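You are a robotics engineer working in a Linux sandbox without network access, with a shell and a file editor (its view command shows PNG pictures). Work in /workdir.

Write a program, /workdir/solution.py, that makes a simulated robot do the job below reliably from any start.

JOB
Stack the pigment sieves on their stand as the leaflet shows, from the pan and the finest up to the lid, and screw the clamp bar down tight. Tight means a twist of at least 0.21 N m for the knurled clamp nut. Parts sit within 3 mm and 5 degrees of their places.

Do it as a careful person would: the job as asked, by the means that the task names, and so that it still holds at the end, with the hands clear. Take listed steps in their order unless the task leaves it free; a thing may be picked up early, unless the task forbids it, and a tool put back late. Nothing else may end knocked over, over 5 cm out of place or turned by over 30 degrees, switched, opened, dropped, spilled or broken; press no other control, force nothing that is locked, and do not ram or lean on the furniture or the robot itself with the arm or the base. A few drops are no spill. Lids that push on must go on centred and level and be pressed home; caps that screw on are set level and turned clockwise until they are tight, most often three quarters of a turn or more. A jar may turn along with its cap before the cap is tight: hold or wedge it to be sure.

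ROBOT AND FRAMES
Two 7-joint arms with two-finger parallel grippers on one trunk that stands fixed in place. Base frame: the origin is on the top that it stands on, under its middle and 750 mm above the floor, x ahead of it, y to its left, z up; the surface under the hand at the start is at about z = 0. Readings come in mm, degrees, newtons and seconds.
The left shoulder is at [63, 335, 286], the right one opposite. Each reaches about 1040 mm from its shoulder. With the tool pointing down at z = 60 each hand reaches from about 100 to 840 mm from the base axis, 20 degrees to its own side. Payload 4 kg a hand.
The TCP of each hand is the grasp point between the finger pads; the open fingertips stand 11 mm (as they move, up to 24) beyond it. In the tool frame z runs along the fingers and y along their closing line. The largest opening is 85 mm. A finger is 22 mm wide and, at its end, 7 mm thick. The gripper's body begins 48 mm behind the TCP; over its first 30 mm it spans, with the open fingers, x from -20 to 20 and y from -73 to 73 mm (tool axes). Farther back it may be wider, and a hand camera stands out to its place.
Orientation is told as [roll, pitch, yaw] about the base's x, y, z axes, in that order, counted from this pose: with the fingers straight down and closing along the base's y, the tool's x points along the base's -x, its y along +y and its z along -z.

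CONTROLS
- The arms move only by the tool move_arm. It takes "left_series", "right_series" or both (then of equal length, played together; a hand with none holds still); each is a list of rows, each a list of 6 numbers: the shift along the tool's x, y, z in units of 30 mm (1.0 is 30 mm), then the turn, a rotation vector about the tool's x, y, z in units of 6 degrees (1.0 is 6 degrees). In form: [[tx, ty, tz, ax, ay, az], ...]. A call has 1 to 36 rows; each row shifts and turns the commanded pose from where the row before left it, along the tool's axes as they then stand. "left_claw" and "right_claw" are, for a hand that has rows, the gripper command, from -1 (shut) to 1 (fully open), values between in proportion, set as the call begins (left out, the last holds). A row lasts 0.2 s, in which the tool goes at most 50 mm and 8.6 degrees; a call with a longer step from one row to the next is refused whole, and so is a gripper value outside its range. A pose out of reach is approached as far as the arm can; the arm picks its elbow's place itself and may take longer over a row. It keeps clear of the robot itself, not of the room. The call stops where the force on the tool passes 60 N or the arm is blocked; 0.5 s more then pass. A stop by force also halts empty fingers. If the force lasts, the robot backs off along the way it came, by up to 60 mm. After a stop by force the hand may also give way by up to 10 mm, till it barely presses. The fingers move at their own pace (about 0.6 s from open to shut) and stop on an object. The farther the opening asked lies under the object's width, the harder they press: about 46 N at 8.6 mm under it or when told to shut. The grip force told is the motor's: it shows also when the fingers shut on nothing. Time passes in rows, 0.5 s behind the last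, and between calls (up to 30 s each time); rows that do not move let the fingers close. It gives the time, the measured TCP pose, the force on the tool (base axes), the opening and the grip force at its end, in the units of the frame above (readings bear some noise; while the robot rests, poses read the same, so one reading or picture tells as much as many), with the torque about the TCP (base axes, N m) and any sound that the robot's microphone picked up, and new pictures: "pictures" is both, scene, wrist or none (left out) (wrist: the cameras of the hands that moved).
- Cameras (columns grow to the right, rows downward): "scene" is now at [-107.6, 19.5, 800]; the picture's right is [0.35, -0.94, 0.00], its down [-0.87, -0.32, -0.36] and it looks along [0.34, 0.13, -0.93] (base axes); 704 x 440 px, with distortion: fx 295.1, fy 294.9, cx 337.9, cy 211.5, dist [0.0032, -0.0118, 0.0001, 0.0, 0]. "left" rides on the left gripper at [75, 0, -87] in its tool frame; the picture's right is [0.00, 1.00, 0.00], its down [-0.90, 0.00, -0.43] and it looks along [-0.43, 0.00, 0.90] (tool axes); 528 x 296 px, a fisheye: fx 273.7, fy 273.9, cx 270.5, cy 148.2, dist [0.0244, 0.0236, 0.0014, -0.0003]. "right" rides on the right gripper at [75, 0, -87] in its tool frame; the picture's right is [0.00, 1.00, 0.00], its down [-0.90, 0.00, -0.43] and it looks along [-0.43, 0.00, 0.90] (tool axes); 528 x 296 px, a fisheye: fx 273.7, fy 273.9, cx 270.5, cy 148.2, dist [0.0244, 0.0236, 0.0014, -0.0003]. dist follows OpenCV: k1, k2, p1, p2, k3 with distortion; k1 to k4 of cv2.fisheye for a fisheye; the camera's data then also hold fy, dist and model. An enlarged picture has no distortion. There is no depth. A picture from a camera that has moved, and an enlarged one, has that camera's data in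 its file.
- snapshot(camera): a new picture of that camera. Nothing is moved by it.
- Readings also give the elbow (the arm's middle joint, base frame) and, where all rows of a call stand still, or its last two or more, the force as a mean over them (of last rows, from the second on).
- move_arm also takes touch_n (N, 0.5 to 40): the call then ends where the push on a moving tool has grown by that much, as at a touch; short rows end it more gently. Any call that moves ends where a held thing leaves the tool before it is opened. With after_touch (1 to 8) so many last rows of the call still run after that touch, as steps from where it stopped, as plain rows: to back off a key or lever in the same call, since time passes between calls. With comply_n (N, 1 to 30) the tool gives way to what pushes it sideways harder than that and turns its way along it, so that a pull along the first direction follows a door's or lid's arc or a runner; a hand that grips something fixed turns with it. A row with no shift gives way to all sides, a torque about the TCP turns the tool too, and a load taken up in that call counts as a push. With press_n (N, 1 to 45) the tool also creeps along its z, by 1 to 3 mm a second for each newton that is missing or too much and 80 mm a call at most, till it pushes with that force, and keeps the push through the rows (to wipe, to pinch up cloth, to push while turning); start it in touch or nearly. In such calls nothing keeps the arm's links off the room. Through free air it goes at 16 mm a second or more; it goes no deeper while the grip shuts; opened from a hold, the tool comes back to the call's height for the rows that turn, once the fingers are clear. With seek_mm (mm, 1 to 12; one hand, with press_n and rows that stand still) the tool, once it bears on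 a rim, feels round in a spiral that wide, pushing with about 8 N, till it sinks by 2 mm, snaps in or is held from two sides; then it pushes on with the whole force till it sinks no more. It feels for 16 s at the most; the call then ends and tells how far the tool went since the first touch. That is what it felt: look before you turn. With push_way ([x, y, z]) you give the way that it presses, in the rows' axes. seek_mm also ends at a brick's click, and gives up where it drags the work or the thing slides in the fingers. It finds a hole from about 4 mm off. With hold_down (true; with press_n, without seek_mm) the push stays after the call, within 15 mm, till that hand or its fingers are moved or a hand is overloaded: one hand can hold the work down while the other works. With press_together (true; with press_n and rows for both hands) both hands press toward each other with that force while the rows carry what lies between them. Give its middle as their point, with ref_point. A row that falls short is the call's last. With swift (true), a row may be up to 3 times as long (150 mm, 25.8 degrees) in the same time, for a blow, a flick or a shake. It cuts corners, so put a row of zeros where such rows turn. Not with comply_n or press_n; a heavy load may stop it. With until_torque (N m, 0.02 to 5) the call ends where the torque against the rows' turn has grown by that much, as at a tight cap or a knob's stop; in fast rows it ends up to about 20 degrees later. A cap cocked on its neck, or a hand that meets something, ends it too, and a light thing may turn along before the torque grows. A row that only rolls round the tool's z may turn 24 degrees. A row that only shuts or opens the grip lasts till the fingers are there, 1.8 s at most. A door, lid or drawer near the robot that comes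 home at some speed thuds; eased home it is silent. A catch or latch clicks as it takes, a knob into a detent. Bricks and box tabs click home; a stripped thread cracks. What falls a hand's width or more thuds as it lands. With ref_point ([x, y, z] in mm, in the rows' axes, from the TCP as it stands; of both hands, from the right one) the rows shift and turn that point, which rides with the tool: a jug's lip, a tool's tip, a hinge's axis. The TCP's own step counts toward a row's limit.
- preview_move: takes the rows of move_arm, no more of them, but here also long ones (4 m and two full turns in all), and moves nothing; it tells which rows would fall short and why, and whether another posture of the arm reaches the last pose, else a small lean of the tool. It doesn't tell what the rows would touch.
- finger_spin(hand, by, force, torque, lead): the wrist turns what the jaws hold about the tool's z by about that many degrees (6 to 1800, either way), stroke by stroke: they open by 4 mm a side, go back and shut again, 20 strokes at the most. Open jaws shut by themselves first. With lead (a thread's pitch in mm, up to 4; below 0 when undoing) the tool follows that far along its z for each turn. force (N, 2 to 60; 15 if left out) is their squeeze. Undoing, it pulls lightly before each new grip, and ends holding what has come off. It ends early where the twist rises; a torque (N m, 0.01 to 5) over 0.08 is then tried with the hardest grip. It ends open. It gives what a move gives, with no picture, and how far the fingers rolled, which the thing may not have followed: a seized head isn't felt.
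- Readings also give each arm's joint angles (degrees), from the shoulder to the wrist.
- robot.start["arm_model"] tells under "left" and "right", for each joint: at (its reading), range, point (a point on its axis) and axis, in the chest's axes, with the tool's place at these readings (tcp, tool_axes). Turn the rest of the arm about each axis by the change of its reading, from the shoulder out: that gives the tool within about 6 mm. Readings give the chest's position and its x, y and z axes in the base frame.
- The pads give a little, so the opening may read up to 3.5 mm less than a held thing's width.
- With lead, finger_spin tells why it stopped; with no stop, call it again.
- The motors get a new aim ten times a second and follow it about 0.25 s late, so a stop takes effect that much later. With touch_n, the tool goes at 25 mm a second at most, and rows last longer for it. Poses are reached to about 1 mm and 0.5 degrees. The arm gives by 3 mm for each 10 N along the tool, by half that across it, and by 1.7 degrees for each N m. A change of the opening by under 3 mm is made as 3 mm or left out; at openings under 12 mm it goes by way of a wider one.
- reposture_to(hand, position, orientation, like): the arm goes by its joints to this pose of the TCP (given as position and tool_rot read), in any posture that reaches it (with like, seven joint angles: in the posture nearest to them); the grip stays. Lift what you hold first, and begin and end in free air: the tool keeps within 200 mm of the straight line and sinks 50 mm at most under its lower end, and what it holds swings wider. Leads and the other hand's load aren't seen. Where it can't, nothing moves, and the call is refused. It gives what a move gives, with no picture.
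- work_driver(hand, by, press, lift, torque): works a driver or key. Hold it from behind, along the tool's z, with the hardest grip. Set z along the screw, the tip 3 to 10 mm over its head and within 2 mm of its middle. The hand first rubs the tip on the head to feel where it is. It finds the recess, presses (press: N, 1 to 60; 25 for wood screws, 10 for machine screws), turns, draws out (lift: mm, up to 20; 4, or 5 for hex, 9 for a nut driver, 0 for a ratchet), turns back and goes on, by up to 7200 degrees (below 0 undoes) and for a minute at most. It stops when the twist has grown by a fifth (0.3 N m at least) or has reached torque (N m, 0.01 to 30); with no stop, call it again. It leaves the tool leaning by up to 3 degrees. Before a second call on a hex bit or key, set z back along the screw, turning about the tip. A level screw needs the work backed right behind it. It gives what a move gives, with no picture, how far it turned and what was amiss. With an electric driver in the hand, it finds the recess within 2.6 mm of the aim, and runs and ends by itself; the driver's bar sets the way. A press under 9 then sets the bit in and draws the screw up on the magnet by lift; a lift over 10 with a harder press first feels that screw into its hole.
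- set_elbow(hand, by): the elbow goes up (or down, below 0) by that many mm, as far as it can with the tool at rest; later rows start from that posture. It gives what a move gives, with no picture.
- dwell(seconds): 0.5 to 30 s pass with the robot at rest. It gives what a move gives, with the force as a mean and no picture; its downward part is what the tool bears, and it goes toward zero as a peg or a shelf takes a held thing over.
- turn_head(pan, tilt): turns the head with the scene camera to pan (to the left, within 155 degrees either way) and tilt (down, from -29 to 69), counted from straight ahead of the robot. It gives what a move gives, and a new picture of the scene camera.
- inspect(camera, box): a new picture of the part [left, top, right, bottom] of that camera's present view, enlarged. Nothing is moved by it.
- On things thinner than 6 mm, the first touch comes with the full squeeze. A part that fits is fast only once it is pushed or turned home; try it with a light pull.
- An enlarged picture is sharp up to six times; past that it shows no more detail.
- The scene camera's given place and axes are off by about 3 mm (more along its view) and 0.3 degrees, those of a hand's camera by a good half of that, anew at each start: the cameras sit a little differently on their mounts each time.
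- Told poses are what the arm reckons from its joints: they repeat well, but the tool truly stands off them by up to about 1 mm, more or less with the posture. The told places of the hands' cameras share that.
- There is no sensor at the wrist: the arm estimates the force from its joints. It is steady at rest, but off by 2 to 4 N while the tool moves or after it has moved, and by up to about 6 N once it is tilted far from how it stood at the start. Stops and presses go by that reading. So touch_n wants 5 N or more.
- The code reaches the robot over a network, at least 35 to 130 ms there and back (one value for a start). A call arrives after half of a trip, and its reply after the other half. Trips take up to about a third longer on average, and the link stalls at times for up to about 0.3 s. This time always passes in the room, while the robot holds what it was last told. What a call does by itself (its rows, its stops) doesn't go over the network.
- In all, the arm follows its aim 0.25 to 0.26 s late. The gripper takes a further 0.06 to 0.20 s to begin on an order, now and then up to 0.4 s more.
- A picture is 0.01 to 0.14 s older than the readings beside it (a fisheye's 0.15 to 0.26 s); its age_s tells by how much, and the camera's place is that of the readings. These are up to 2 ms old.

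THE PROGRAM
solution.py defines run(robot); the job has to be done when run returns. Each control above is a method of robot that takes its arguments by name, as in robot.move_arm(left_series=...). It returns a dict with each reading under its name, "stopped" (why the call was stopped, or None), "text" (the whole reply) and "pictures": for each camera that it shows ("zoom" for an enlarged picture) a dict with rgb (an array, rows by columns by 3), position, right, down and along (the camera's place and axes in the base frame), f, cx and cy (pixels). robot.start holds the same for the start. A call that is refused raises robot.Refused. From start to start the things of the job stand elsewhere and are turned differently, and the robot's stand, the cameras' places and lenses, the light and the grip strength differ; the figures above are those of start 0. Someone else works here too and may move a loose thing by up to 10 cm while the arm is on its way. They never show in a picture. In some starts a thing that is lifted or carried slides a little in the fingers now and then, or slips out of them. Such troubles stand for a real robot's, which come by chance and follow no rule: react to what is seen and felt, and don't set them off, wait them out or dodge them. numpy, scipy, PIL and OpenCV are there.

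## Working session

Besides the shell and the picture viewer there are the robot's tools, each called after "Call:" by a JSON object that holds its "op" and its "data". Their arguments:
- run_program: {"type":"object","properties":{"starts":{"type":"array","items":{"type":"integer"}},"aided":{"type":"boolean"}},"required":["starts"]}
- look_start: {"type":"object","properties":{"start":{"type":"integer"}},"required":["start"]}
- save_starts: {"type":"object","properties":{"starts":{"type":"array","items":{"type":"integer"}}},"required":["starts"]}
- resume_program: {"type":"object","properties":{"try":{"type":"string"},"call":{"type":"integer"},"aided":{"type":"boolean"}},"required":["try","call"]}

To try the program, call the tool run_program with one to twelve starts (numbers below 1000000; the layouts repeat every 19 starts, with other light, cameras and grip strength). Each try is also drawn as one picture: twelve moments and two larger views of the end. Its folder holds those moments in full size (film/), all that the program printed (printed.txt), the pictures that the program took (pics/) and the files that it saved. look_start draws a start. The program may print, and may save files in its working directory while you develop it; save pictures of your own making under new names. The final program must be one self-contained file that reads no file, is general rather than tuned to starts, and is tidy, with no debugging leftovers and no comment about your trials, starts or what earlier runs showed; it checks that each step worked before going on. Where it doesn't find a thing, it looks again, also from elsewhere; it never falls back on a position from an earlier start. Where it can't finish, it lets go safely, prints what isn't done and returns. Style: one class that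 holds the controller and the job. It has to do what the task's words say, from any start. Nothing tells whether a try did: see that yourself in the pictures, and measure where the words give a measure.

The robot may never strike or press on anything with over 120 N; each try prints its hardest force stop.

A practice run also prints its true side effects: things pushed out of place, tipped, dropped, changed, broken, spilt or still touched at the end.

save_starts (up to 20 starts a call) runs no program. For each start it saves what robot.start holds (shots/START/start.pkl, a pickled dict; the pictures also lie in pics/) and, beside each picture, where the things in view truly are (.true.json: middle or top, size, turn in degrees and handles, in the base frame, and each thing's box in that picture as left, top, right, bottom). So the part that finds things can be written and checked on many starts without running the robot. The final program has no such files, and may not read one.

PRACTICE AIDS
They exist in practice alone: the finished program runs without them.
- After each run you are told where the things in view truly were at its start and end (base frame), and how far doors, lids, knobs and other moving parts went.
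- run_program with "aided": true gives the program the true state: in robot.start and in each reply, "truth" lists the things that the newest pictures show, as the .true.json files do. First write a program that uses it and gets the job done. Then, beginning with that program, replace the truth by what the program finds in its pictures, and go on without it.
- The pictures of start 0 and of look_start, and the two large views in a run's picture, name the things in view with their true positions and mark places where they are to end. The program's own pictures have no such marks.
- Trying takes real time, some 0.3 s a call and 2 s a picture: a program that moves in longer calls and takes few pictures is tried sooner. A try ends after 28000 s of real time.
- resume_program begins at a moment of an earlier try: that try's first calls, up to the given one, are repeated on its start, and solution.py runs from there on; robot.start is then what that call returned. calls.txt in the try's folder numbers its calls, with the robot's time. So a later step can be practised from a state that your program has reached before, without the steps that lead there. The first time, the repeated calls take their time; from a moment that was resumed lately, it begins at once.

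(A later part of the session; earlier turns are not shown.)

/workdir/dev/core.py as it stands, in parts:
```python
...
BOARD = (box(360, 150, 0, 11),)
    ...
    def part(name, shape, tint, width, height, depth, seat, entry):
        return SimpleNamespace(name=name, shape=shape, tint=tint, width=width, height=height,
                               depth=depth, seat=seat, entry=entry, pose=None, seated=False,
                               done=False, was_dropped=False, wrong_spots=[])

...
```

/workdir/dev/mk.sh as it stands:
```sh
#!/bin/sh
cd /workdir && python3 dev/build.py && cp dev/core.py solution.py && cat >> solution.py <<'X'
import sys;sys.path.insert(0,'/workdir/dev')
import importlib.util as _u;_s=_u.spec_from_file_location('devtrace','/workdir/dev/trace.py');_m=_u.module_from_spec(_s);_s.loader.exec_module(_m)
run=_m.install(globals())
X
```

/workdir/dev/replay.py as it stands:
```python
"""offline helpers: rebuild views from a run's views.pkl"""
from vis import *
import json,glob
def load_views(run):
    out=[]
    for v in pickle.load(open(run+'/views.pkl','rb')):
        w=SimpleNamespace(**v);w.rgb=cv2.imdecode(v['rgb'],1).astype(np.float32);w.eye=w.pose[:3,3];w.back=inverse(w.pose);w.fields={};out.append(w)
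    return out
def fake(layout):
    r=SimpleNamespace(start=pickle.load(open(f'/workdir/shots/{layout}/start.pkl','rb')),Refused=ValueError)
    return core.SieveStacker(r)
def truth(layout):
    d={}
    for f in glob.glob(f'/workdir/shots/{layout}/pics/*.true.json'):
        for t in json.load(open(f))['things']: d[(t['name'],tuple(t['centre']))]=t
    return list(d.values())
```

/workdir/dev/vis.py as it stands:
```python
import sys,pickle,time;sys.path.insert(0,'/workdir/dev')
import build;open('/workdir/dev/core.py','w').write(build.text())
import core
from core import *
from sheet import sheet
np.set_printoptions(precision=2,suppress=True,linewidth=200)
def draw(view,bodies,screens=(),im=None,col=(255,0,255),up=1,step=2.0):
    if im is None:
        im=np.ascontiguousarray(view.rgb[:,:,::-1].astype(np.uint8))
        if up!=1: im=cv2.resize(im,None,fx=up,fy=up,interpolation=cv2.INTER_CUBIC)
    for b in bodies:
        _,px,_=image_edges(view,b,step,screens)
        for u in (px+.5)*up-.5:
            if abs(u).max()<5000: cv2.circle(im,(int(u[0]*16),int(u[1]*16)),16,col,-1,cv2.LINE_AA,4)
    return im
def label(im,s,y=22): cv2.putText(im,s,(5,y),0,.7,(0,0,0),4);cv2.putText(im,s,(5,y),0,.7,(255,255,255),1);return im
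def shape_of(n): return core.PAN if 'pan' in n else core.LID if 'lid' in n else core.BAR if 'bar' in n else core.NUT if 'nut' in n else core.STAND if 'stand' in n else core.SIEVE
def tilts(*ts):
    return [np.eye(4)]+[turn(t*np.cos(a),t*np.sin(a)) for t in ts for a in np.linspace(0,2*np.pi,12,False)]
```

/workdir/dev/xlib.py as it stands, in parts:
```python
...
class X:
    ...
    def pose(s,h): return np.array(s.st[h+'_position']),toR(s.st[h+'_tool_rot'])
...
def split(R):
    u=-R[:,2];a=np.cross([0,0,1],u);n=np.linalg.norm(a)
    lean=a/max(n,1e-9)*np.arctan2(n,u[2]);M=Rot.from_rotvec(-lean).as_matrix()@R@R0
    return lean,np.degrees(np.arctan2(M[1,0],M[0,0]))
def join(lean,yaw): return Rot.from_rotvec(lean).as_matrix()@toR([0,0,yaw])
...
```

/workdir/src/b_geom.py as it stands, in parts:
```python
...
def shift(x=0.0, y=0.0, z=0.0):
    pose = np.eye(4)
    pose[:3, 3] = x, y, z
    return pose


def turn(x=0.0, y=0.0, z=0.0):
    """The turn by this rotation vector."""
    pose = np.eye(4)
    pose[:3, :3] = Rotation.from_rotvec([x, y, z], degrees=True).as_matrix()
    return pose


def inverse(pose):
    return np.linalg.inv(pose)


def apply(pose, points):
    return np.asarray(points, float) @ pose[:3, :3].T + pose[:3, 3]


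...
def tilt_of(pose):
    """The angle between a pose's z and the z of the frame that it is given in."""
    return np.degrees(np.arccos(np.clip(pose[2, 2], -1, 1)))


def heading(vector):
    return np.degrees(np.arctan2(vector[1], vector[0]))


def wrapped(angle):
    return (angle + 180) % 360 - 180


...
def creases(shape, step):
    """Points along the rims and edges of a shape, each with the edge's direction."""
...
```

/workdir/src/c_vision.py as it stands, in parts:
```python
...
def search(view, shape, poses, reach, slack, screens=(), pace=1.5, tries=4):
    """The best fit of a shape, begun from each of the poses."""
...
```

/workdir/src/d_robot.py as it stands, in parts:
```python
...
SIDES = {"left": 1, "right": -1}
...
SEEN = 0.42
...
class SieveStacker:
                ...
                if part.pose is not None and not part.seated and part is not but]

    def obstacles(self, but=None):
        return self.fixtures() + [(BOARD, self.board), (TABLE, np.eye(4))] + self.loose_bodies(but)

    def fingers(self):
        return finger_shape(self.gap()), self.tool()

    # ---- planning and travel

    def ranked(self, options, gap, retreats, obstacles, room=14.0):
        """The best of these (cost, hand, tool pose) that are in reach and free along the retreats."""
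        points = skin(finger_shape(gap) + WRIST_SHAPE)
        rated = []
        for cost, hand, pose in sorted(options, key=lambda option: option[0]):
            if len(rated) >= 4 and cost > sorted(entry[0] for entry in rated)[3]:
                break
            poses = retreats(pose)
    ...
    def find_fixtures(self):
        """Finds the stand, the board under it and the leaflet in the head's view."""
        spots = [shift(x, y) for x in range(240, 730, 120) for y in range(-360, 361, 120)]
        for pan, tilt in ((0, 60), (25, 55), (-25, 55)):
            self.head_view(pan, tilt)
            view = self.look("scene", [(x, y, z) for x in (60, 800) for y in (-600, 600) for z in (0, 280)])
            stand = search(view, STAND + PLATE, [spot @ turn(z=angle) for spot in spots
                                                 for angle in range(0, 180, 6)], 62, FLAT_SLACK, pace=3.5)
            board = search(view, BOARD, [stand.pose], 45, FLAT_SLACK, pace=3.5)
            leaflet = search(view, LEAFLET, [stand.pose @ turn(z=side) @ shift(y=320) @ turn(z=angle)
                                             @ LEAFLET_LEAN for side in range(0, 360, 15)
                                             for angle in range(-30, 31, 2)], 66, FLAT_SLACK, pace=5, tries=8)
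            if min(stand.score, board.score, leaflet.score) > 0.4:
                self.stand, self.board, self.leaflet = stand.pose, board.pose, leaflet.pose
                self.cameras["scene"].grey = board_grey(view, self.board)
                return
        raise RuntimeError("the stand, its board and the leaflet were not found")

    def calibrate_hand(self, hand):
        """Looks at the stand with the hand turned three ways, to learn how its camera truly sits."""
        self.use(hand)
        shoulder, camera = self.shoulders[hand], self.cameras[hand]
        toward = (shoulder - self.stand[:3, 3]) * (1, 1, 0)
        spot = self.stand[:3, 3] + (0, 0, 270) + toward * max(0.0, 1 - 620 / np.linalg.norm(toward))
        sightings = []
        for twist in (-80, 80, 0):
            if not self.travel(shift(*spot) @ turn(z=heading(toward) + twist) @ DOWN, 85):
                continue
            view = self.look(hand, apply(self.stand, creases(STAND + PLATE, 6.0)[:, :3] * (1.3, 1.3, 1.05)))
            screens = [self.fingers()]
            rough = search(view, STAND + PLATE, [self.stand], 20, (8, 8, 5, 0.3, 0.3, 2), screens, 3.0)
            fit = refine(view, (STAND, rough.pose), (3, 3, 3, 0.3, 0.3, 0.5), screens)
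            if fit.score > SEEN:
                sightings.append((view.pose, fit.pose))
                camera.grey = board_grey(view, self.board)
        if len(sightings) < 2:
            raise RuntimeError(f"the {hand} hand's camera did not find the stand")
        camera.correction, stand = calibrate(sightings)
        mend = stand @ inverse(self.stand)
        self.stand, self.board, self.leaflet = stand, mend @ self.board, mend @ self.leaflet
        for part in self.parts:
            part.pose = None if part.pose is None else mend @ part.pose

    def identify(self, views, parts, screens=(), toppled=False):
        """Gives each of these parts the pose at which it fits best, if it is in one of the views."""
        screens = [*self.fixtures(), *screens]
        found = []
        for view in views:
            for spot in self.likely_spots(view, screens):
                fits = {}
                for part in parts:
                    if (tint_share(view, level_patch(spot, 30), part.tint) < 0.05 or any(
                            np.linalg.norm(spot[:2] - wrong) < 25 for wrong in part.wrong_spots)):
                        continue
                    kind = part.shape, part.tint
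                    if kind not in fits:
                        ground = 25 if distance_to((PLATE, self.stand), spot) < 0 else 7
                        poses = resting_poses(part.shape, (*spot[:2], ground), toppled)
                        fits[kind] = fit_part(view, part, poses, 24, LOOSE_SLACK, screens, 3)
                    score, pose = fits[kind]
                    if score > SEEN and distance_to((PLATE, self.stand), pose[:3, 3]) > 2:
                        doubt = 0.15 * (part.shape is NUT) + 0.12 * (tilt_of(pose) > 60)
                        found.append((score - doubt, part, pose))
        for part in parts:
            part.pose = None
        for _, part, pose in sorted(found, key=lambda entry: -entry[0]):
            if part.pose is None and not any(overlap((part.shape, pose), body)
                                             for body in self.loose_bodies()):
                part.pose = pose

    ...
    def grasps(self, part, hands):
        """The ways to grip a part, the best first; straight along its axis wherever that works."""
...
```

```bash
cd /workdir && python3 - <<'E'
p='src/d_robot.py';s=open(p).read()
s=s.replace('''    # ---- planning and travel
''','''    def rested(self, part, pose, view):
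        """A fitted pose, drawn toward the camera as far as it has sunk into the board or table."""
        points = apply(pose, creases(part.shape, 6.0)[:, :3])
        over_board = np.all(np.abs(apply(inverse(self.board), points)[:, :2]) < (355, 145), axis=1)
        sunk = max(0.0, (BOARD[0].high * over_board - points[:, 2]).max())
        ray = view.eye - pose[:3, 3]
        return shift(*(ray * sunk / ray[2])) @ pose

    # ---- planning and travel
''')
s=s.replace("found.append((score - doubt, part, pose))","found.append((score - doubt, part, self.rested(part, pose, view)))")
s=s.replace('''        if fit.score > SEEN:
            part.pose = fit.pose
        return fit.score > SEEN''','''        if fit.score > SEEN:
            part.pose = self.rested(part, fit.pose, view)
        return fit.score > SEEN''')
s=s.replace("self.stand, self.board, self.leaflet = stand.pose, board.pose, leaflet.pose","self.stand, self.board, self.leaflet = levelled(stand.pose), levelled(board.pose), leaflet.pose")
open(p,'w').write(s)
p='src/b_geom.py';s=open(p).read()
s=s.replace('''def wrapped(''','''def levelled(pose):
    return shift(*pose[:2, 3]) @ turn(z=heading(pose[:, 0]))


def wrapped(''')
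open(p,'w').write(s)
E
export OMP_NUM_THREADS=1 OPENBLAS_NUM_THREADS=1; cd dev && python3 - <<'E'
from replay import *
V=load_views('/workdir/runs/013_start31');j=fake(12)
v=V[1];j.stand,j.board,j.leaflet=levelled(v.stand),levelled(v.board),v.leaflet
t=time.time();j.identify(V[1:3],j.parts);print(time.time()-t)
j.hand='left'
for p in j.parts:
    t=time.time();g=j.grasps(p,SIDES);print(p.name,p.pose[:3,3],round(tilt_of(p.pose)),len(g),time.time()-t);p.seated=True
E
cd .. && sh dev/mk.sh
```

```text
16.442695140838623
pan [406.37  44.17  25.46] 1 20 0.1938486099243164
blue 45 um sieve [ 621.63 -302.56   23.21] 1 12 0.13582181930541992
green 63 um sieve [653.31 271.66  23.27] 1 12 0.13883471488952637
yellow 90 um sieve [ 489.14 -196.01   23.19] 0 11 0.1426842212677002
orange 125 um sieve [559.01 171.93  23.1 ] 0 11 0.12945127487182617
red 180 um sieve [ 548.93 -382.28   23.35] 1 12 0.13173151016235352
lid [ 398.28 -294.58   21.39] 2 18 0.17493200302124023
clamp bar [ 630.55 -148.26   19.46] 2 13 0.09410333633422852
first clamp nut [456.46 323.07  12.21] 2 39 0.449115514755249
second clamp nut [554.53 318.87  15.37] 22 19 0.176377534866333
```

Call:
{"op": "run_program", "data": {"starts": [31,38]}}

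```text
start 31: the program ran to its end; ended at 879 s after 353 calls; force stops 0; side effects: none; picture: runs/015_start31/film.png
truly, at the start (base frame, mm): steel pan middle [402.0, 43.0, 27.0], turned 67.0 degrees; blue test sieve middle [618.0, -305.0, 25.0], turned 165.0 degrees; green test sieve middle [650.0, 271.0, 25.0], turned 110.0 degrees; yellow test sieve middle [485.0, -198.0, 25.0], turned -119.0 degrees; orange test sieve middle [555.0, 171.0, 25.0], turned -106.0 degrees; red test sieve middle [545.0, -385.0, 25.0], turned -92.0 degrees; sieve lid middle [394.0, -297.0, 22.0], turned 87.0 degrees; clamp bar middle [631.0, -151.0, 17.0], turned 90.0 degrees; knurled clamp nut middle [557.0, 321.0, 9.0], turned 153.0 degrees; knurled clamp nut middle [457.0, 325.0, 7.0], turned -85.0 degrees; sieve stand middle [520.0, -50.0, 110.0], turned 90.0 degrees; pigment sieves work board middle [505.0, -50.0, 5.0], turned 90.0 degrees; pigment sieves leaflet middle [220.0, 39.0, 133.0], turned 93.0 degrees
truly, at the end (base frame, mm): steel pan middle [520.0, -50.0, 41.0], turned 92.0 degrees; blue test sieve middle [520.0, -50.0, 65.0], turned -152.0 degrees; green test sieve middle [520.0, -50.0, 86.0], turned 68.0 degrees; yellow test sieve middle [521.0, -50.0, 108.0], turned -95.0 degrees; orange test sieve middle [521.0, -50.0, 130.0], turned -134.0 degrees; red test sieve middle [521.0, -50.0, 152.0], turned -78.0 degrees; sieve lid middle [520.0, -50.0, 171.0], turned 97.0 degrees; clamp bar middle [520.0, -50.0, 190.0], turned 90.0 degrees; knurled clamp nut middle [520.0, 10.0, 203.0], turned 13.0 degrees; knurled clamp nut middle [520.0, -110.0, 203.0], turned -47.0 degrees; wet room sliding door middle [290.0, 773.0,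 311.0], slid to 1060.0 (shut 0.0, open 1060.0)
truly, parts that move: wet room sliding door slides from 0 (shut) to 1060 (open) mm: 1060 at the start, 1060 to 1060 on the way, 1060 at the end
The sieves are stacked and clamped.

start 38: the program ran to its end; ended at 936 s after 418 calls; force stops 0; side effects: none; picture: runs/015_start38/film.png
truly, at the start (base frame, mm): steel pan middle [440.0, -171.0, 27.0], turned -32.0 degrees; blue test sieve middle [299.0, 348.0, 25.0], turned 178.0 degrees; green test sieve middle [478.0, -305.0, 25.0], turned 174.0 degrees; yellow test sieve middle [333.0, 192.0, 25.0], turned 13.0 degrees; orange test sieve middle [259.0, -199.0, 25.0], turned -46.0 degrees; red test sieve middle [446.0, 295.0, 25.0], turned 177.0 degrees; sieve lid middle [234.0, 247.0, 22.0], turned -26.0 degrees; clamp bar middle [187.0, 92.0, 15.0], turned 140.0 degrees; knurled clamp nut middle [186.0, -254.0, 12.0], turned 93.0 degrees; knurled clamp nut middle [249.0, -306.0, 18.0], turned 135.0 degrees; pigment sieves leaflet middle [657.0, 17.0, 133.0], turned -103.0 degrees; sieve stand middle [330.0, 50.0, 110.0], turned -90.0 degrees; wet room sliding door middle [560.0, -773.0, 311.0], slid to 1060.0 (shut 0.0, open 1060.0); pigment sieves work board middle [345.0, 50.0, 5.0], turned -90.0 degrees
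truly, at the end (base frame, mm): steel pan middle [330.0, 50.0, 41.0], turned -65.0 degrees; blue test sieve middle [330.0, 50.0, 65.0], turned 144.0 degrees; green test sieve middle [330.0, 50.0, 86.0], turned -144.0 degrees; yellow test sieve middle [329.0, 50.0, 108.0], turned -1.0 degrees; orange test sieve middle [329.0, 50.0, 130.0], turned -45.0 degrees; red test sieve middle [329.0, 50.0, 152.0], turned 175.0 degrees; sieve lid middle [329.0, 51.0, 171.0], turned -38.0 degrees; clamp bar middle [329.0, 49.0, 190.0], turned 90.0 degrees; knurled clamp nut middle [330.0, 110.0, 203.0], turned 59.0 degrees; knurled clamp nut middle [330.0, -10.0, 203.0], turned 96.0 degrees; wet room sliding door middle [560.0, -773.0, 311.0], slid to 1060.0 (shut 0.0, open 1060.0)
truly, parts that move: wet room sliding door slides from 0 (shut) to 1060 (open) mm: 1060 at the start, 1060 to 1060 on the way, 1060 at the end
The sieves are stacked and clamped.
```

```bash
cd /workdir && sed -n '/> place clamp bar/,$p' runs/015_start31/trace.txt | cut -c1-330
```

```text
 339.8  > place clamp bar
 339.8   > pick clamp bar
 344.5    travel r [ 623.3 -147.7  141.4] lean 2 tw 68 gap 40.3 (0.1s)
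 344.5    fit#54 sight 0.87 [ 630.2 -151.2   15.5] tilt 2.4
 346.4    fit#55 sight 0.85 [ 630.  -151.2   16.7] tilt 1.9
 350.6    feel left [-1.1  0.4 -0.7] r [ 629.  -149.8   38.7] lean 2 tw 71 gap 40.3 (0.0s)
 353.1     fit#56 check_hold 0.73 [ 630.4 -151.3   77.8] tilt 2.0
 353.1    check_hold held [-1.   0.  21.2] pitch 0.4 meas True (0.1s)
 353.1   > insert clamp bar
 358.3    travel r [519.6 -49.6 250.5] lean 1 tw 57 gap 23.9 (0.3s)
 358.3     fit#57 check_hold 0.69 [519.5 -50.8 228.5] tilt 0.9
 358.3    check_hold held [-1.  -0.2 22. ] pitch -0.4 meas True (0.1s)
 358.3     fit#57 measure_stand 0.69 [519.7 -49.7   0.4] tilt 0.1
 358.3    measure_stand [0.5 0.8 0.4] (0.2s)
 364.0     send stopped: stopped in row 18 (right hand): the force on the tool changed by as much as was asked; the commanded pose now lies on the row's line, as far along as the tool got F [-0.2, -1.4, 1.7] (0.0s)
 364.0    feel left [-0.4 -0.2  4.7] r [520.1 -48.3 212.1] lean 0 tw 58 gap 23.9 (0.0s)
 366.1     fit#58 check_seat 0.74 [520.3 -49.2 190.3] tilt 2.2
 366.1      fit#58 measure_stand 0.55 [519.4 -50.1   0.3] tilt 0.1
 366.1     measure_stand [0.2 0.4 0.3] (0.2s)
 366.1    check_seat True [ 1.2 -1.2  0.3] tilt 2.2 (0.3s)
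 366.1  > place first clamp nut
 366.1   > pick first clamp nut
 370.5    travel r [ 379.9 -420.6  389.4] lean 0 tw 15 gap 33.8 (0.0s)
 372.8    travel l [455.7 320.7 133.9] lean 2 tw -24 gap 44.5 (0.0s)
 372.8    fit#59 sight 0.66 [457.1 324.8   8.7] tilt 0.9
 372.8   > pick first clamp nut
 378.2    travel l [455.4 325.1 132.1] lean 1 tw -87 gap 44.5 (0.0s)
 378.2    fit#60 sight 0.68 [456.5 324.6   8. ] tilt 1.7
 381.0    fit#61 sight 0.68 [456.4 325.4   7.1] tilt 1.0
 386.0    feel left [-0.1 -0.2  0.2] l [456.  324.9  29.6] lean 1 tw -93 gap 44.5 (0.0s)
 388.8     fit#62 check_hold 0.61 [455.5 325.5  67.7] tilt 0.7
 388.8    check_hold held [ 0.2  0.4 22.4] pitch 0.4 meas True (0.1s)
 388.8   > insert first clamp nut
 394.1    travel l [ 520.5 -110.   252.2] lean 0 tw 2 gap 27.4 (0.3s)
 394.1     fit#63 check_hold 0.67 [ 519.1 -109.6  230.1] tilt 0.4
 394.1    check_hold held [-1.1  0.8 22.2] pitch 0.1 meas True (0.1s)
 394.1     fit#63 measure_stand 0.57 [519.1 -50.6   0.7] tilt 0.5
 394.1    measure_stand [-0.1 -0.1  0.7] (0.2s)
 399.5     send stopped: stopped in row 7 (left hand): the force on the tool changed by as much as was asked; the commanded pose now lies on the row's line, as far along as the tool got F [-3.9, 2.9, -0.9] (0.0s)
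 399.5    feel left [ 0.3 -1.   9.3] l [ 521.1 -110.6  237.3] lean 0 tw 2 gap 27.4 (0.0s)
 400.7     fit#64 check_hold 0.68 [ 521.8 -109.4  231.3] tilt 0.5
 400.7    check_hold held [-0.9  0.6 22.5] pitch 0.1 meas True (0.1s)
 400.7     fit#64 measure_stand 0.56 [519.8 -50.8   0.8] tilt 0.4
 400.7    measure_stand [ 0.6 -0.3  0.8] (0.2s)
 405.7     send stopped: stopped in row 9 (left hand): the force on the tool changed by as much as was asked; the commanded pose now lies on the row's line, as far along as the tool got F [-1.8, 2.0, 4.8] (0.0s)
 405.7    feel left [ 0.7 -0.8  4.1] l [ 520.9 -110.4  232.5] lean 1 tw 2 gap 27.4 (0.0s)
 407.9     fit#65 check_seat 0.72 [ 519.4 -110.   209.8] tilt 1.1
 407.9      fit#65 measure_stand 0.59 [519.3 -50.6   0.2] tilt 0.3
 407.9     measure_stand [ 0.2 -0.1  0.2] (0.3s)
 407.9    check_seat True [ 0.5 -0.2 -0.2] tilt 1.1 (0.5s)
 407.9  > screw_down first clamp nut
 410.6   finger_spin None ['fingers rolled: 890.0', 'strokes: 6']
 474.1   fit#66 screw_down 0.66 [ 519.5 -110.4  208. ] tilt 0.1
 476.6   finger_spin None ['fingers rolled: 900.0', 'strokes: 6']
 549.7   fit#67 screw_down 0.64 [ 519.1 -110.7  205. ] tilt 0.1
 552.2   finger_spin the twist at the wrist rose to the torque asked for ['fingers rolled: 373.0', 'strokes: 5', 'stopped: the twist at the wrist rose to the torque asked for']
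 602.2   fit#68 screw_down 0.66 [ 519.8 -110.1  202.8] tilt 0.2
 604.6   finger_spin the twist at the wrist rose to the torque asked for ['fingers rolled: 29.0', 'strokes: 2', 'stopped: the twist at the wrist rose to the torque asked for']
 618.9   fit#69 screw_down 0.63 [ 520.  -110.4  202.5] tilt 0.1
 618.9  > place second clamp nut
 618.9   > pick second clamp nut
 627.3    travel l [549.9 361.4 127.4] lean 22 tw 73 gap 44.5 (0.4s)
 627.3    fit#70 sight 0.66 [555.5 322.8  11.1] tilt 16.7
 629.8    fit#71 sight 0.71 [555.9 322.3  10.2] tilt 19.7
 634.5    feel left [-0.3  0.2 -0. ] l [556. 330.  31.] lean 20 tw 77 gap 44.5 (0.0s)
 637.3     fit#72 check_hold 0.68 [555.4 320.8  70.1] tilt 21.5
 637.3    check_hold held [-1.1 -1.  23.5] pitch -1.7 meas True (0.1s)
 637.3   > insert second clamp nut
 643.7    travel l [518.3   9.  252. ] lean 1 tw 1 gap 28.1 (0.3s)
 643.7     fit#73 check_hold 0.67 [517.5   9.1 228.7] tilt 0.7
 643.7    check_hold held [-1.3  0.4 23.3] pitch -0.6 meas True (0.1s)
 643.7     fit#73 measure_stand 0.57 [520.  -50.4   0.5] tilt 0.0
 643.7    measure_stand [0.9 0.  0.5] (0.2s)
 647.8     send stopped: stopped in row 8 (left hand): the force on the tool changed by as much as was asked; the commanded pose now lies on the row's line, as far along as the tool got F [-0.3, 1.4, 1.8] (0.0s)
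 647.8    feel left [0.2 0.2 4.7] l [520.8   9.6 233.5] lean 1 tw 1 gap 28.1 (0.0s)
 650.0     fit#74 check_seat 0.67 [519.8   9.9 209.5] tilt 1.4
 650.0      fit#74 measure_stand 0.61 [520.  -50.2  -0.1] tilt 0.1
 650.0     measure_stand [ 0.9  0.3 -0.1] (0.2s)
 650.0    check_seat True [ 0.4 -0.7 -0.5] tilt 1.4 (0.5s)
 650.0  > screw_down second clamp nut
 652.8   finger_spin None ['fingers rolled: 900.0', 'strokes: 6']
 716.6   fit#75 screw_down 0.65 [520.    9.2 207.4] tilt 0.1
 719.1   finger_spin None ['fingers rolled: 900.0', 'strokes: 6']
 792.0   fit#76 screw_down 0.63 [519.9   9.9 204.3] tilt 0.1
 794.5   finger_spin the twist at the wrist rose to the torque asked for ['fingers rolled: 373.0', 'strokes: 5', 'stopped: the twist at the wrist rose to the torque asked for']
 844.4   fit#77 screw_down 0.62 [520.    9.9 202.4] tilt 0.1
 846.8   finger_spin the twist at the wrist rose to the torque asked for ['fingers rolled: 173.0', 'strokes: 4', 'stopped: the twist at the wrist rose to the torque asked for']
 875.8   fit#78 screw_down 0.65 [519.8   9.8 202.5] tilt 0.1
 875.8  > finish
 879.3   travel l [379.1 419.8 390.2] lean 0 tw -15 gap 38.4 (0.0s)
 879.3  real 1473 s cpu 67 s
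```

View /workdir/runs/015_start38/film.png

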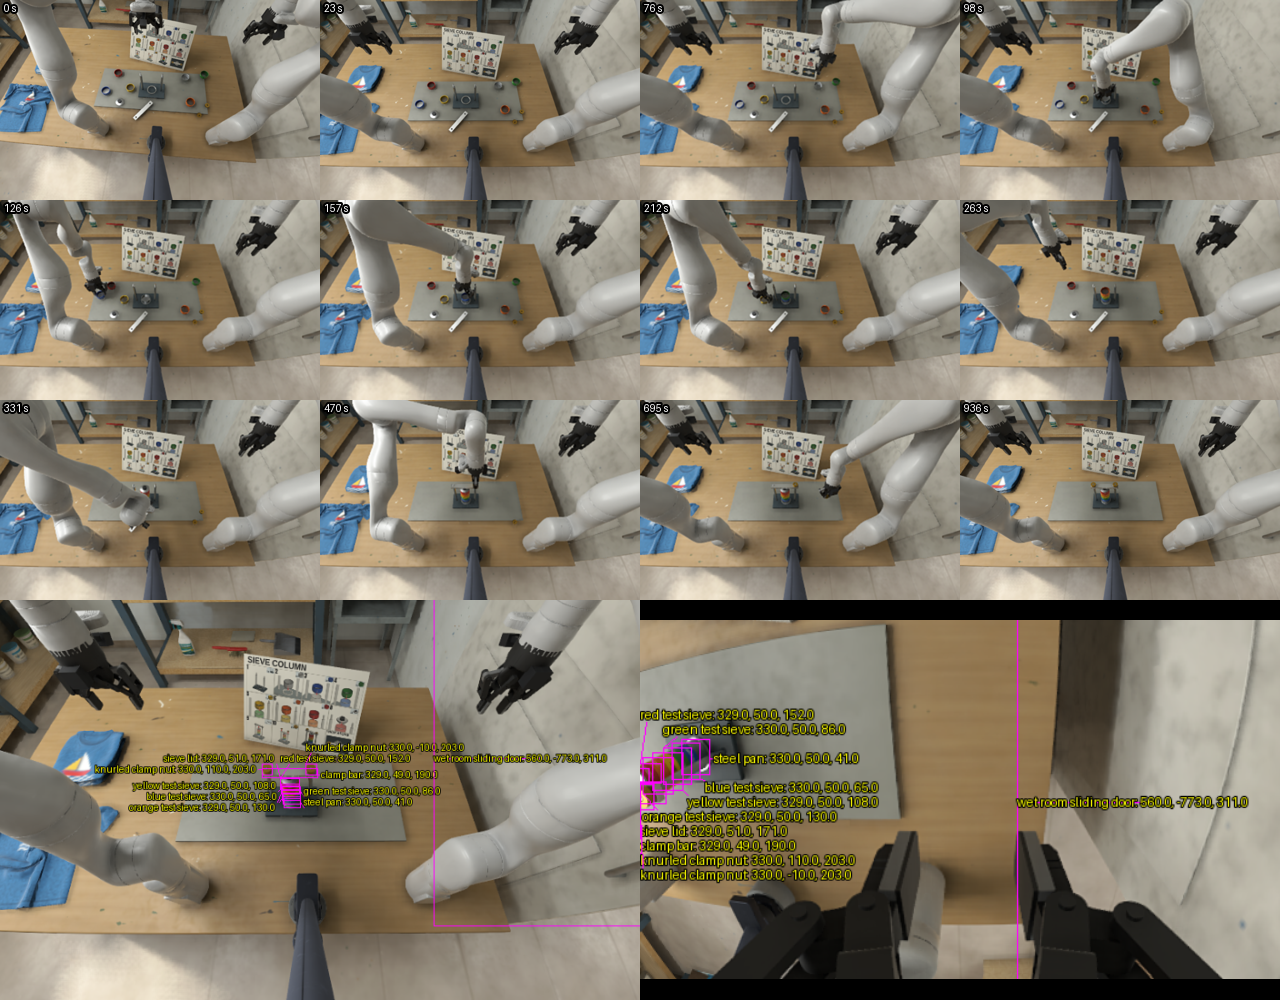

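```bash
cd /workdir && cat > dev/brief.py <<'E'
"""short digest of traced runs"""
import sys,re,os
for d in sys.argv[1:]:
    L=open(d+'/trace.txt').read().split('\n');out=[];cur=None
    for l in L:
        s=l[7:].strip()
        if s.startswith('> place'): out.append('| '+s[8:].replace('clamp ','').split()[0]+':')
        elif s.startswith('> pick'): out.append('p')
        elif s.startswith('> insert'): out.append('I')
        elif s.startswith('> hunt'): out.append('HUNT')
        elif s.startswith('> set_down'): out.append('DOWN')
        elif 'DROPPED' in s: out.append('DROP@%s'%l[:6].strip())
        elif s.startswith('feel'): out.append('f%.0f'%float(re.findall(r'-?[\d.]+',s)[2]))
        elif 'FAILED' in s: out.append('noway')
        elif s.startswith('move short'): out.append('short')
        elif s.startswith('send stopped') and 'as much as was asked' not in s: out.append('STOP(%s)'%s[14:70])
        elif s.startswith('check_seat') and 'True' not in s: out.append('UNSEATED')
        elif s.startswith('finger_spin'): out.append('s'+re.search(r'rolled: (-?\d+)',s).group(1)+('T' if 'torque asked' in s else '' if 'None' in s else '?'))
        elif s.startswith('real'): out.append('|| '+l[:6].strip()+' '+s)
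        elif 'Traceback' in s: out.append('CRASH')
        elif re.search(r'sound|thud|click|crack',s): out.append('SND')
    print(os.path.basename(d),' '.join(out),'|',open(d+'/printed.txt').read().strip()[-150:].replace('\n',' '))
E
python3 dev/brief.py runs/015*; grep -n "check_hold held" runs/015_start38/trace.txt | cut -c1-90 | head -40; sed -n '/> place clamp bar/,/> screw/p' runs/015_start38/trace.txt | cut -c1-150
```

```text
015_start31 | pan: p f1 I f6 | blue: p f0 I f6 | green: p f1 I f5 | yellow: p f-1 I f6 | orange: p f0 I f4 | red: p f-0 I f8 f6 UNSEATED p f-0 I f6 UNSEATED p f0 I f6 | lid: p f-0 I f7 | bar: p f-1 I f5 | first: p p f0 I f9 f4 s890 s900 s373T s29T | second: p f-0 I f5 s900 s900 s373T s173T || 879.3 real 1473 s cpu 67 s | The sieves are stacked and clamped.
015_start38 | pan: p f-1 I f5 | blue: p f1 DOWN f7 p f0 I f4 | green: p p p f-1 I f6 | yellow: p f-0 I f6 | orange: p f0 I f4 | red: p f0 I f7 | lid: p f0 I f4 | bar: p f-0 DOWN f7 p f0 I f5 | first: p f-0 I f4 s940 s900 s322T s57T | second: p p noway noway noway noway noway noway noway p noway noway p p noway noway noway noway noway noway noway noway p noway noway noway noway noway noway noway noway p noway noway f0 DOWN f6 p f-0 I f4 s920 s720 s502T s57T || 936.4 real 1547 s cpu 74 s | The sieves are stacked and clamped.
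34:  87.7    check_hold held [-0.4 -0.1 23. ] pitch 0.4 meas True (0.2s)
38:  95.0    check_hold held [-0.1 -0.2 22.7] pitch 0.3 meas True (0.2s)
55: 121.3    check_hold held [ 2.1 -0.1 24.6] pitch 11.6 meas True (0.2s)
59: 123.8    check_hold held [ 2.1 -0.2 24.6] pitch 11.6 meas True (0.2s)
68: 142.1    check_hold held [-0.2 -0.7 22.3] pitch -0.1 meas True (0.2s)
72: 149.5    check_hold held [-0.4 -0.4 22. ] pitch -0.2 meas True (0.2s)
95: 180.7    check_hold held [-1.   0.2 21.4] pitch -0.3 meas True (0.2s)
99: 188.6    check_hold held [-0.2 -0.1 20.9] pitch 0.0 meas True (0.2s)
116: 215.5    check_hold held [-0.6 -0.6 21.8] pitch -0.4 meas True (0.2s)
120: 221.4    check_hold held [-0.4 -0.6 21.6] pitch -0.3 meas True (0.2s)
136: 245.1    check_hold held [ 0. -0. 22.] pitch -0.2 meas True (0.2s)
140: 251.5    check_hold held [ 0.1 -0.3 22. ] pitch 0.1 meas True (0.1s)
156: 274.6    check_hold held [-0.3 -0.3 21.8] pitch -0.4 meas True (0.2s)
160: 281.1    check_hold held [ 0.  -0.1 21.5] pitch -0.3 meas True (0.2s)
177: 309.2    check_hold held [-0.5 -0.  26.3] pitch -0.1 meas True (0.2s)
181: 315.4    check_hold held [ 0.2 -0.2 25.3] pitch 0.1 meas True (0.1s)
197: 339.4    check_hold held [ 2.9 -0.3 23.9] pitch 11.6 meas True (0.1s)
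201: 346.1    check_hold held [ 3.3 -0.2 23.9] pitch 11.7 meas True (0.1s)
210: 362.6    check_hold held [-0.6 -0.5 24.1] pitch -1.2 meas True (0.1s)
214: 368.8    check_hold held [-0.5  0.3 23.5] pitch -1.1 meas True (0.1s)
230: 393.0    check_hold held [-1.1 -0.3 23.1] pitch -0.2 meas True (0.1s)
234: 398.0    check_hold held [-1.  -0.2 22.8] pitch -0.4 meas True (0.1s)
332: 671.9    check_hold held [ 5.6  0.2 26.8] pitch 36.1 meas True (0.1s)
336: 676.8    check_hold held [ 6.  -0.1 26.6] pitch 36.3 meas True (0.2s)
345: 694.7    check_hold held [ 0.1  0.3 23. ] pitch 0.2 meas True (0.1s)
349: 700.6    check_hold held [ 0.3 -0.2 23.2] pitch 0.2 meas True (0.1s)
 321.6  > place clamp bar
 321.6   > pick clamp bar
 326.9    travel r [ 380.2 -420.3  389.8] lean 0 tw 15 gap 33.6 (0.3s)
 330.6    travel l [156.1  82.6 135.9] lean 15 tw 46 gap 39.7 (0.0s)
 330.6    fit#49 sight 0.92 [187.2  93.   15. ] tilt 11.0
 332.6    fit#50 sight 0.87 [187.   92.3  16.9] tilt 9.2
 336.9    feel left [ 0.6  0.1 -0.4] l [184.9  91.   40.4] lean 8 tw 27 gap 39.7 (0.0s)
 339.4     fit#51 check_hold 0.82 [186.9  92.8  76.6] tilt 9.0
 339.4    check_hold held [ 2.9 -0.3 23.9] pitch 11.6 meas True (0.1s)
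 339.4   > set_down
 346.1    travel l [365.5 229.9 100.3] lean 12 tw -1 gap 24.1 (0.2s)
 346.1     fit#52 check_hold 0.80 [364.1 230.6  76.2] tilt 0.4
 346.1    check_hold held [ 3.3 -0.2 23.9] pitch 11.7 meas True (0.1s)
 349.9     send stopped: stopped in row 8 (left hand): the force on the tool changed by as much as was asked; the commanded pose now lies on the row's
 349.9    feel left [ 1.2 -0.2  6.8] l [366.4 230.   41.6] lean 12 tw -1 gap 24.1 (0.0s)
 352.5   > pick clamp bar
 353.9    travel l [365.6 231.8 138.2] lean 0 tw -2 gap 40.0 (0.0s)
 353.9    fit#53 sight 0.89 [364.5 231.2  17.9] tilt 0.6
 355.7    fit#54 sight 0.90 [364.9 231.1  18.1] tilt 0.6
 359.8    feel left [-0.5  0.4  0.4] l [365.3 231.4  40.5] lean 1 tw -1 gap 40.0 (0.0s)
 362.6     fit#55 check_hold 0.87 [364.7 232.2  76.6] tilt 0.5
 362.6    check_hold held [-0.6 -0.5 24.1] pitch -1.2 meas True (0.1s)
 362.6   > insert clamp bar
 368.8    travel l [330.   50.5 253.8] lean 1 tw -44 gap 24.1 (0.3s)
 368.8     fit#56 check_hold 0.68 [329.7  50.5 230.2] tilt 0.2
 368.8    check_hold held [-0.5  0.3 23.5] pitch -1.1 meas True (0.1s)
 368.8     fit#56 measure_stand 0.65 [328.2  49.9  -0.4] tilt 0.0
 368.8    measure_stand [-1.7 -0.5 -0.4] (0.2s)
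 374.7     send stopped: stopped in row 18 (left hand): the force on the tool changed by as much as was asked; the commanded pose now lies on the row'
 374.7    feel left [-0.3  0.5  5.2] l [329.1  49.6 213.4] lean 1 tw -44 gap 24.1 (0.0s)
 376.9     fit#57 check_seat 0.73 [328.8  49.7 189.6] tilt 0.5
 376.9      fit#57 measure_stand 0.50 [329.5  50.5  -0.1] tilt 0.2
 376.9     measure_stand [-0.5  0.1 -0.1] (0.2s)
 376.9    check_seat True [-0.7  1.2 -0.4] tilt 0.5 (0.3s)
 376.9  > place first clamp nut
 376.9   > pick first clamp nut
 383.4    travel l [ 244.8 -312.7  140. ] lean 4 tw 40 gap 44.1 (0.3s)
 383.4    fit#58 sight 0.67 [ 248.7 -305.3   17.4] tilt 1.8
 385.6    fit#59 sight 0.72 [ 248.4 -305.5   17.3] tilt 0.5
 389.6    feel left [-0.1 -0.3 -0.1] l [ 249.  -306.    40.2] lean 0 tw 47 gap 44.1 (0.0s)
 393.0     fit#60 check_hold 0.65 [ 248.3 -305.6   77.9] tilt 0.6
 393.0    check_hold held [-1.1 -0.3 23.1] pitch -0.2 meas True (0.1s)
 393.0   > insert first clamp nut
 398.0    travel l [329.5 -10.8 253.6] lean 0 tw 2 gap 27.3 (0.4s)
 398.0     fit#61 check_hold 0.72 [329.   -9.9 230.8] tilt 0.4
 398.0    check_hold held [-1.  -0.2 22.8] pitch -0.4 meas True (0.1s)
 398.0     fit#61 measure_stand 0.60 [330.1  50.    1.2] tilt 0.5
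 398.0    measure_stand [ 0.2 -0.4  1.2] (0.2s)
 402.0     send stopped: stopped in row 8 (left hand): the force on the tool changed by as much as was asked; the commanded pose now lies on the row's
 402.0    feel left [0.4 0.8 3.6] l [329.8 -10.2 232.6] lean 1 tw 3 gap 27.3 (0.0s)
 404.2     fit#62 check_seat 0.71 [329.7  -9.6 210.5] tilt 0.9
 404.2      fit#62 measure_stand 0.62 [329.9  50.6  -0.1] tilt 0.5
 404.2     measure_stand [-0.1  0.2 -0.1] (0.3s)
 404.2    check_seat True [-0.   0.2  0.5] tilt 0.9 (0.5s)
 404.2  > screw_down first clamp nut
```

```bash
cd /workdir && sed -n '/> place red/,/> place lid/p' runs/015_start31/trace.txt | grep -v "send stopped\|travel" | cut -c1-130; echo; sed -n '/> place green/,/> insert/p' runs/015_start38/trace.txt | cut -c1-130; echo; sed -n '/> place second/,/> set_down/p' runs/015_start38/trace.txt | cut -c1-420 | awk 'NR<24 || NR>62'
```

```text
 231.2  > place red 180 um sieve
 231.2   > pick red 180 um sieve
 239.6    fit#33 sight 0.77 [ 544.6 -384.7   25.7] tilt 0.5
 241.7    fit#34 sight 0.78 [ 544.3 -385.1   24.9] tilt 0.5
 246.4    feel left [ 0.3  0.1 -0.5] r [ 544.2 -385.    46. ] lean 1 tw 7 gap 70.7 (0.0s)
 249.7     fit#35 check_hold 0.75 [ 544.4 -385.4   84.6] tilt 0.7
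 249.7    check_hold held [ 0.3  0.5 21.4] pitch -0.2 meas True (0.2s)
 249.7   > insert red 180 um sieve
 256.3     fit#36 check_hold 0.73 [518.3 -50.5 172.7] tilt 0.2
 256.3    check_hold held [ 0.2  0.5 21. ] pitch -0.3 meas True (0.2s)
 256.3     fit#36 measure_stand 0.64 [518.3 -51.2  -2.2] tilt 0.5
 256.3    measure_stand [-0.8 -0.7 -2.2] (0.2s)
 260.2    feel left [-0.4 -0.2  7.8] r [519.6 -50.1 173.9] lean 0 tw 2 gap 54.0 (0.0s)
 261.4     fit#37 check_hold 0.73 [518.9 -50.4 170.2] tilt 0.6
 261.4    check_hold held [-0.1  0.3 20.9] pitch -0.6 meas True (0.2s)
 261.4     fit#37 measure_stand 0.67 [518.5 -50.8  -0.8] tilt 0.4
 261.4    measure_stand [-0.6 -0.4 -0.8] (0.2s)
 267.2    feel left [-0.2 -0.2  6.3] r [519.9 -50.5 173.7] lean 0 tw 3 gap 54.0 (0.0s)
 269.4     fit#38 check_seat 0.75 [520.1 -50.2 153. ] tilt 0.4
 269.4      fit#38 measure_stand 0.68 [518.4 -50.7  -1.5] tilt 0.4
 269.4     measure_stand [-0.8 -0.3 -1.5] (0.2s)
 269.4    check_seat False [ 0.3 -1.   0.7] tilt 0.4 (0.5s)
 269.4   > pick red 180 um sieve
 271.5    fit#39 sight 0.76 [519.8 -50.1 153.4] tilt 0.1
 273.6    fit#40 sight 0.75 [520.  -50.4 152.9] tilt 0.4
 278.2    feel left [ 0.8 -0.1 -0.1] r [519.5 -50.9 174.4] lean 1 tw 3 gap 69.5 (0.0s)
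 281.5     fit#41 check_hold 0.75 [519.2 -51.1 212.2] tilt 0.8
 281.5    check_hold held [ 0.7 -0.1 22.7] pitch -0.2 meas True (0.2s)
 281.5   > insert red 180 um sieve
 284.1     fit#42 check_hold 0.74 [518.7 -49.9 172.1] tilt 0.2
 284.1    check_hold held [ 0.5  0.1 22.3] pitch -0.3 meas True (0.1s)
 284.1     fit#42 measure_stand 0.65 [518.  -50.9  -0.4] tilt 0.5
 284.1    measure_stand [-1.1 -0.4 -0.4] (0.2s)
 288.0    feel left [-0.8 -0.3  6.2] r [520.  -51.1 175.3] lean 1 tw 2 gap 54.0 (0.0s)
 290.2     fit#43 check_seat 0.76 [520.9 -51.  153.1] tilt 0.7
 290.2      fit#43 measure_stand 0.67 [518.7 -51.   -1.6] tilt 0.4
 290.2     measure_stand [-0.4 -0.5 -1.6] (0.2s)
 290.2    check_seat False [-0.5 -1.8  0.8] tilt 0.7 (0.5s)
 290.2   > pick red 180 um sieve
 292.3    fit#44 sight 0.76 [520.8 -50.1 153.8] tilt 0.2
 294.3    fit#45 sight 0.74 [520.4 -51.  153.1] tilt 0.3
 298.9    feel left [ 0.2 -0.3  0.3] r [520.7 -51.3 175. ] lean 0 tw 20 gap 70.7 (0.0s)
 302.2     fit#46 check_hold 0.73 [520.2 -51.4 213. ] tilt 0.7
 302.2    check_hold held [ 0.1 -0.3 22.3] pitch -0.4 meas True (0.2s)
 302.2   > insert red 180 um sieve
 305.1     fit#47 check_hold 0.72 [519.6 -51.1 171.9] tilt 0.4
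 305.1    check_hold held [ 0.4  0.5 22.4] pitch -0.5 meas True (0.1s)
 305.1     fit#47 measure_stand 0.65 [518.5 -50.6  -0.4] tilt 0.6
 305.1    measure_stand [-0.6 -0.1 -0.4] (0.1s)
 309.7    feel left [-0.4  0.5  5.8] r [519.5 -50.  175.2] lean 0 tw 2 gap 54.0 (0.0s)
 311.9     fit#48 check_seat 0.73 [519.9 -50.1 152.7] tilt 0.6
 311.9      fit#48 measure_stand 0.70 [518.6 -50.9  -1.3] tilt 0.4
 311.9     measure_stand [-0.5 -0.4 -1.3] (0.1s)
 311.9    check_seat True [ 0.3 -0.7  0.4] tilt 0.6 (0.4s)
 311.9  > place lid

 157.5  > place green 63 um sieve
 157.5   > pick green 63 um sieve
 163.0    travel l [381.8 420.2 389.2] lean 0 tw -15 gap 63.5 (0.2s)
 165.4    travel r [ 472.2 -304.3  145.3] lean 2 tw 0 gap 69.9 (0.0s)
 165.4    fit#22 sight 0.55 [ 476.3 -306.7   27.4] tilt 22.3
 165.4   > pick green 63 um sieve
 168.1    travel r [ 517.8 -286.6  143.8] lean 22 tw 16 gap 69.9 (0.0s)
 168.1    fit#23 sight 0.80 [ 477.6 -305.    24.8] tilt 0.7
 168.1   > pick green 63 um sieve
 170.7    travel r [ 479.  -304.3  146.7] lean 1 tw 7 gap 69.9 (0.0s)
 170.7    fit#24 sight 0.77 [ 477.9 -304.9   24.9] tilt 0.8
 172.8    fit#25 sight 0.81 [ 478.2 -304.8   24.8] tilt 0.8
 177.5    feel left [-0.6  0.  -0.8] r [ 479.  -304.6   45.6] lean 1 tw 8 gap 69.9 (0.0s)
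 180.7     fit#26 check_hold 0.78 [ 477.8 -305.1   85. ] tilt 0.9
 180.7    check_hold held [-1.   0.2 21.4] pitch -0.3 meas True (0.2s)
 180.7   > insert green 63 um sieve

 624.4  > place second clamp nut
 624.4   > pick second clamp nut
 628.6    travel l [378.7 421.  390.3] lean 0 tw -15 gap 38.3 (0.0s)
 631.5    travel r [ 198.9 -187.5  117.5] lean 35 tw -2 gap 44.4 (0.0s)
 631.5    fit#67 sight 0.73 [ 186.3 -251.7   13.7] tilt 41.2
 631.5   > pick second clamp nut
 635.8    travel r [ 380.6 -420.6  389.9] lean 0 tw 15 gap 44.4 (0.0s)
 635.8     preview_move None ["left hand would fall short: row 9, 10, 11 (row 9: the arm would meet the robot's body; short by 48.0 mm and 12.0 degrees; no clear posture reaches the last pose from here; it does with the tool turned by [-11.0, 0.0, -10.0] degrees about the base axes)"]
 635.8    travel FAILED to [ 105.8 -252.6  105.6] l [378.6 420.5 390.2] lean 0 tw -15 gap 38.3 (0.1s)
 635.8     preview_move None ["left hand would fall short: row 9, 10, 11 (row 9: the arm would meet the robot's body; short by 49.0 mm and 2.0 degrees; no clear posture reaches the last pose from here; it does with the tool turned by [-8.0, 10.0, -7.0] degrees about the base axes)"]
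 635.8    travel FAILED to [ 105.8 -252.6  105.6] l [378.6 420.5 390.2] lean 0 tw -15 gap 38.3 (0.1s)
 635.8     preview_move None ["left hand would fall short: row 9, 10, 11 (row 9: the arm would meet the robot's body; short by 42.0 mm and 9.0 degrees; no clear posture reaches the last pose from here; it does with the tool turned by [-11.0, -4.0, -10.0] degrees about the base axes)"]
 635.8    travel FAILED to [ 105.8 -252.6  105.6] l [378.6 420.5 390.2] lean 0 tw -15 gap 38.3 (0.1s)
 635.8     preview_move None ['left hand would fall short: row 9, 10, 11 (row 9: the arm would meet the other arm; short by 9.0 mm and 0.0 degrees; no clear posture reaches the last pose from here; it does with the tool turned by [-10.0, -11.0, -2.0] degrees about the base axes)']
 635.8    travel FAILED to [ 152.1 -252.1  133.7] l [378.6 420.5 390.2] lean 0 tw -15 gap 38.3 (0.1s)
 635.8     preview_move None ['left hand would fall short: row 9, 10, 11 (row 9: the arm would meet the other arm; short by 34.0 mm and 8.0 degrees; no clear posture reaches the last pose from here; it does with the tool turned by [-13.0, 0.0, -7.0] degrees about the base axes)']
 635.8    travel FAILED to [ 123.7 -252.4  120.8] l [378.6 420.5 390.2] lean 0 tw -15 gap 38.3 (0.1s)
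 635.8     preview_move None ['left hand would fall short: row 9, 10, 11 (row 9: the arm would meet the other arm; short by 56.0 mm and 14.0 degrees; no clear posture reaches the last pose from here; it does with the tool turned by [-14.0, 0.0, -5.0] degrees about the base axes)']
 635.8    travel FAILED to [ 137.4 -252.3  128.3] l [378.6 420.5 390.2] lean 0 tw -15 gap 38.3 (0.1s)
 635.8     preview_move None ['left hand would fall short: row 9, 10, 11 (row 9: the arm would meet the other arm; short by 28.0 mm and 1.0 degrees; no clear posture reaches the last pose from here; it does with the tool turned by [-10.0, -11.0, -4.0] degrees about the base axes)']
 635.8    travel FAILED to [ 137.4 -252.3  128.3] l [378.6 420.5 390.2] lean 0 tw -15 gap 38.3 (0.1s)
 641.6    travel l [ 169.5 -252.4  136.6] lean 5 tw 83 gap 44.4 (0.1s)
 641.6    fit#68 sight 0.77 [ 185.4 -253.    12.3] tilt 41.1
 652.4    travel FAILED to [ 150.1 -317.1  131.1] l [ 167.6 -253.3  135.2] lean 5 tw 82 gap 85.3 (0.0s)
 652.4     preview_move None ["left hand would fall short: row 2, 3, 4, 5, 6, 7, 8, 9, 10 (row 2: the arm would meet the robot's body; short by 7.0 mm and 19.0 degrees; no clear posture reaches the last pose from here; it does with the tool turned by [-30.0, 3.0, -1.0] degrees about the base axes)"]
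 652.4    travel FAILED to [ 150.1 -317.1  131.1] l [ 167.6 -253.3  135.2] lean 5 tw 82 gap 85.3 (0.0s)
 652.4     preview_move None ['left hand would fall short: row 1, 2, 3, 4 (row 1: the arm would meet the other arm; short by 19.0 mm and 7.0 degrees; no clear posture reaches the last pose from here; it does with the tool turned by [-6.0, 14.0, 1.0] degrees about the base axes)']
 652.4    travel FAILED to [ 150.1 -317.1  131.1] l [ 167.6 -253.3  135.2] lean 5 tw 82 gap 85.3 (0.0s)
 652.4     preview_move None ['left hand would fall short: row 1, 2, 3, 4 (row 1: the arm would meet the other arm; short by 19.0 mm and 12.0 degrees; no clear posture reaches the last pose from here; it does with the tool turned by [-30.0, 3.0, -1.0] degrees about the base axes)']
 652.4    travel FAILED to [ 150.1 -317.1  131.1] l [ 167.6 -253.3  135.2] lean 5 tw 82 gap 85.3 (0.0s)
 652.4   > pick second clamp nut
 652.4     preview_move None ["left hand would fall short: row 2, 3, 4, 5, 6, 7, 8, 9, 10, 11 (row 2: the arm would meet the robot's body; short by 6.0 mm and 17.0 degrees; no clear posture reaches the last pose from here; it does with the tool turned by [-28.0, 10.0, 0.0] degrees about the base axes)"]
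 652.4    travel FAILED to [ 150.1 -317.1  131.1] l [ 167.6 -253.3  135.2] lean 5 tw 82 gap 85.3 (0.0s)
 652.4     preview_move None ['left hand would fall short: row 1, 2, 3, 4, 5 (row 1: the arm would meet the other arm; short by 8.0 mm and 7.0 degrees; no clear posture reaches the last pose from here; it does with the tool turned by [-12.0, 9.0, 0.0] degrees about the base axes)']
 652.4    travel FAILED to [ 150.1 -317.1  131.1] l [ 167.6 -253.3  135.2] lean 5 tw 82 gap 85.3 (0.0s)
 660.1    travel l [377.  421.3 391.9] lean 0 tw -16 gap 85.3 (0.1s)
 663.1    travel r [ 198.9 -248.4  107.9] lean 41 tw 11 gap 44.4 (0.0s)
 663.1    fit#72 sight 0.78 [ 152.6 -310.1    7.5] tilt 0.3
 665.1    fit#73 sight 0.79 [ 152.9 -309.8    7.3] tilt 0.1
 669.3    feel left [1.  0.3 0.5] r [ 157.8 -303.6   32.4] lean 36 tw 11 gap 44.4 (0.0s)
 671.9     fit#74 check_hold 0.71 [ 151.2 -311.1   67.6] tilt 0.4
 671.9    check_hold held [ 5.6  0.2 26.8] pitch 36.1 meas True (0.1s)
 671.9   > set_down
```

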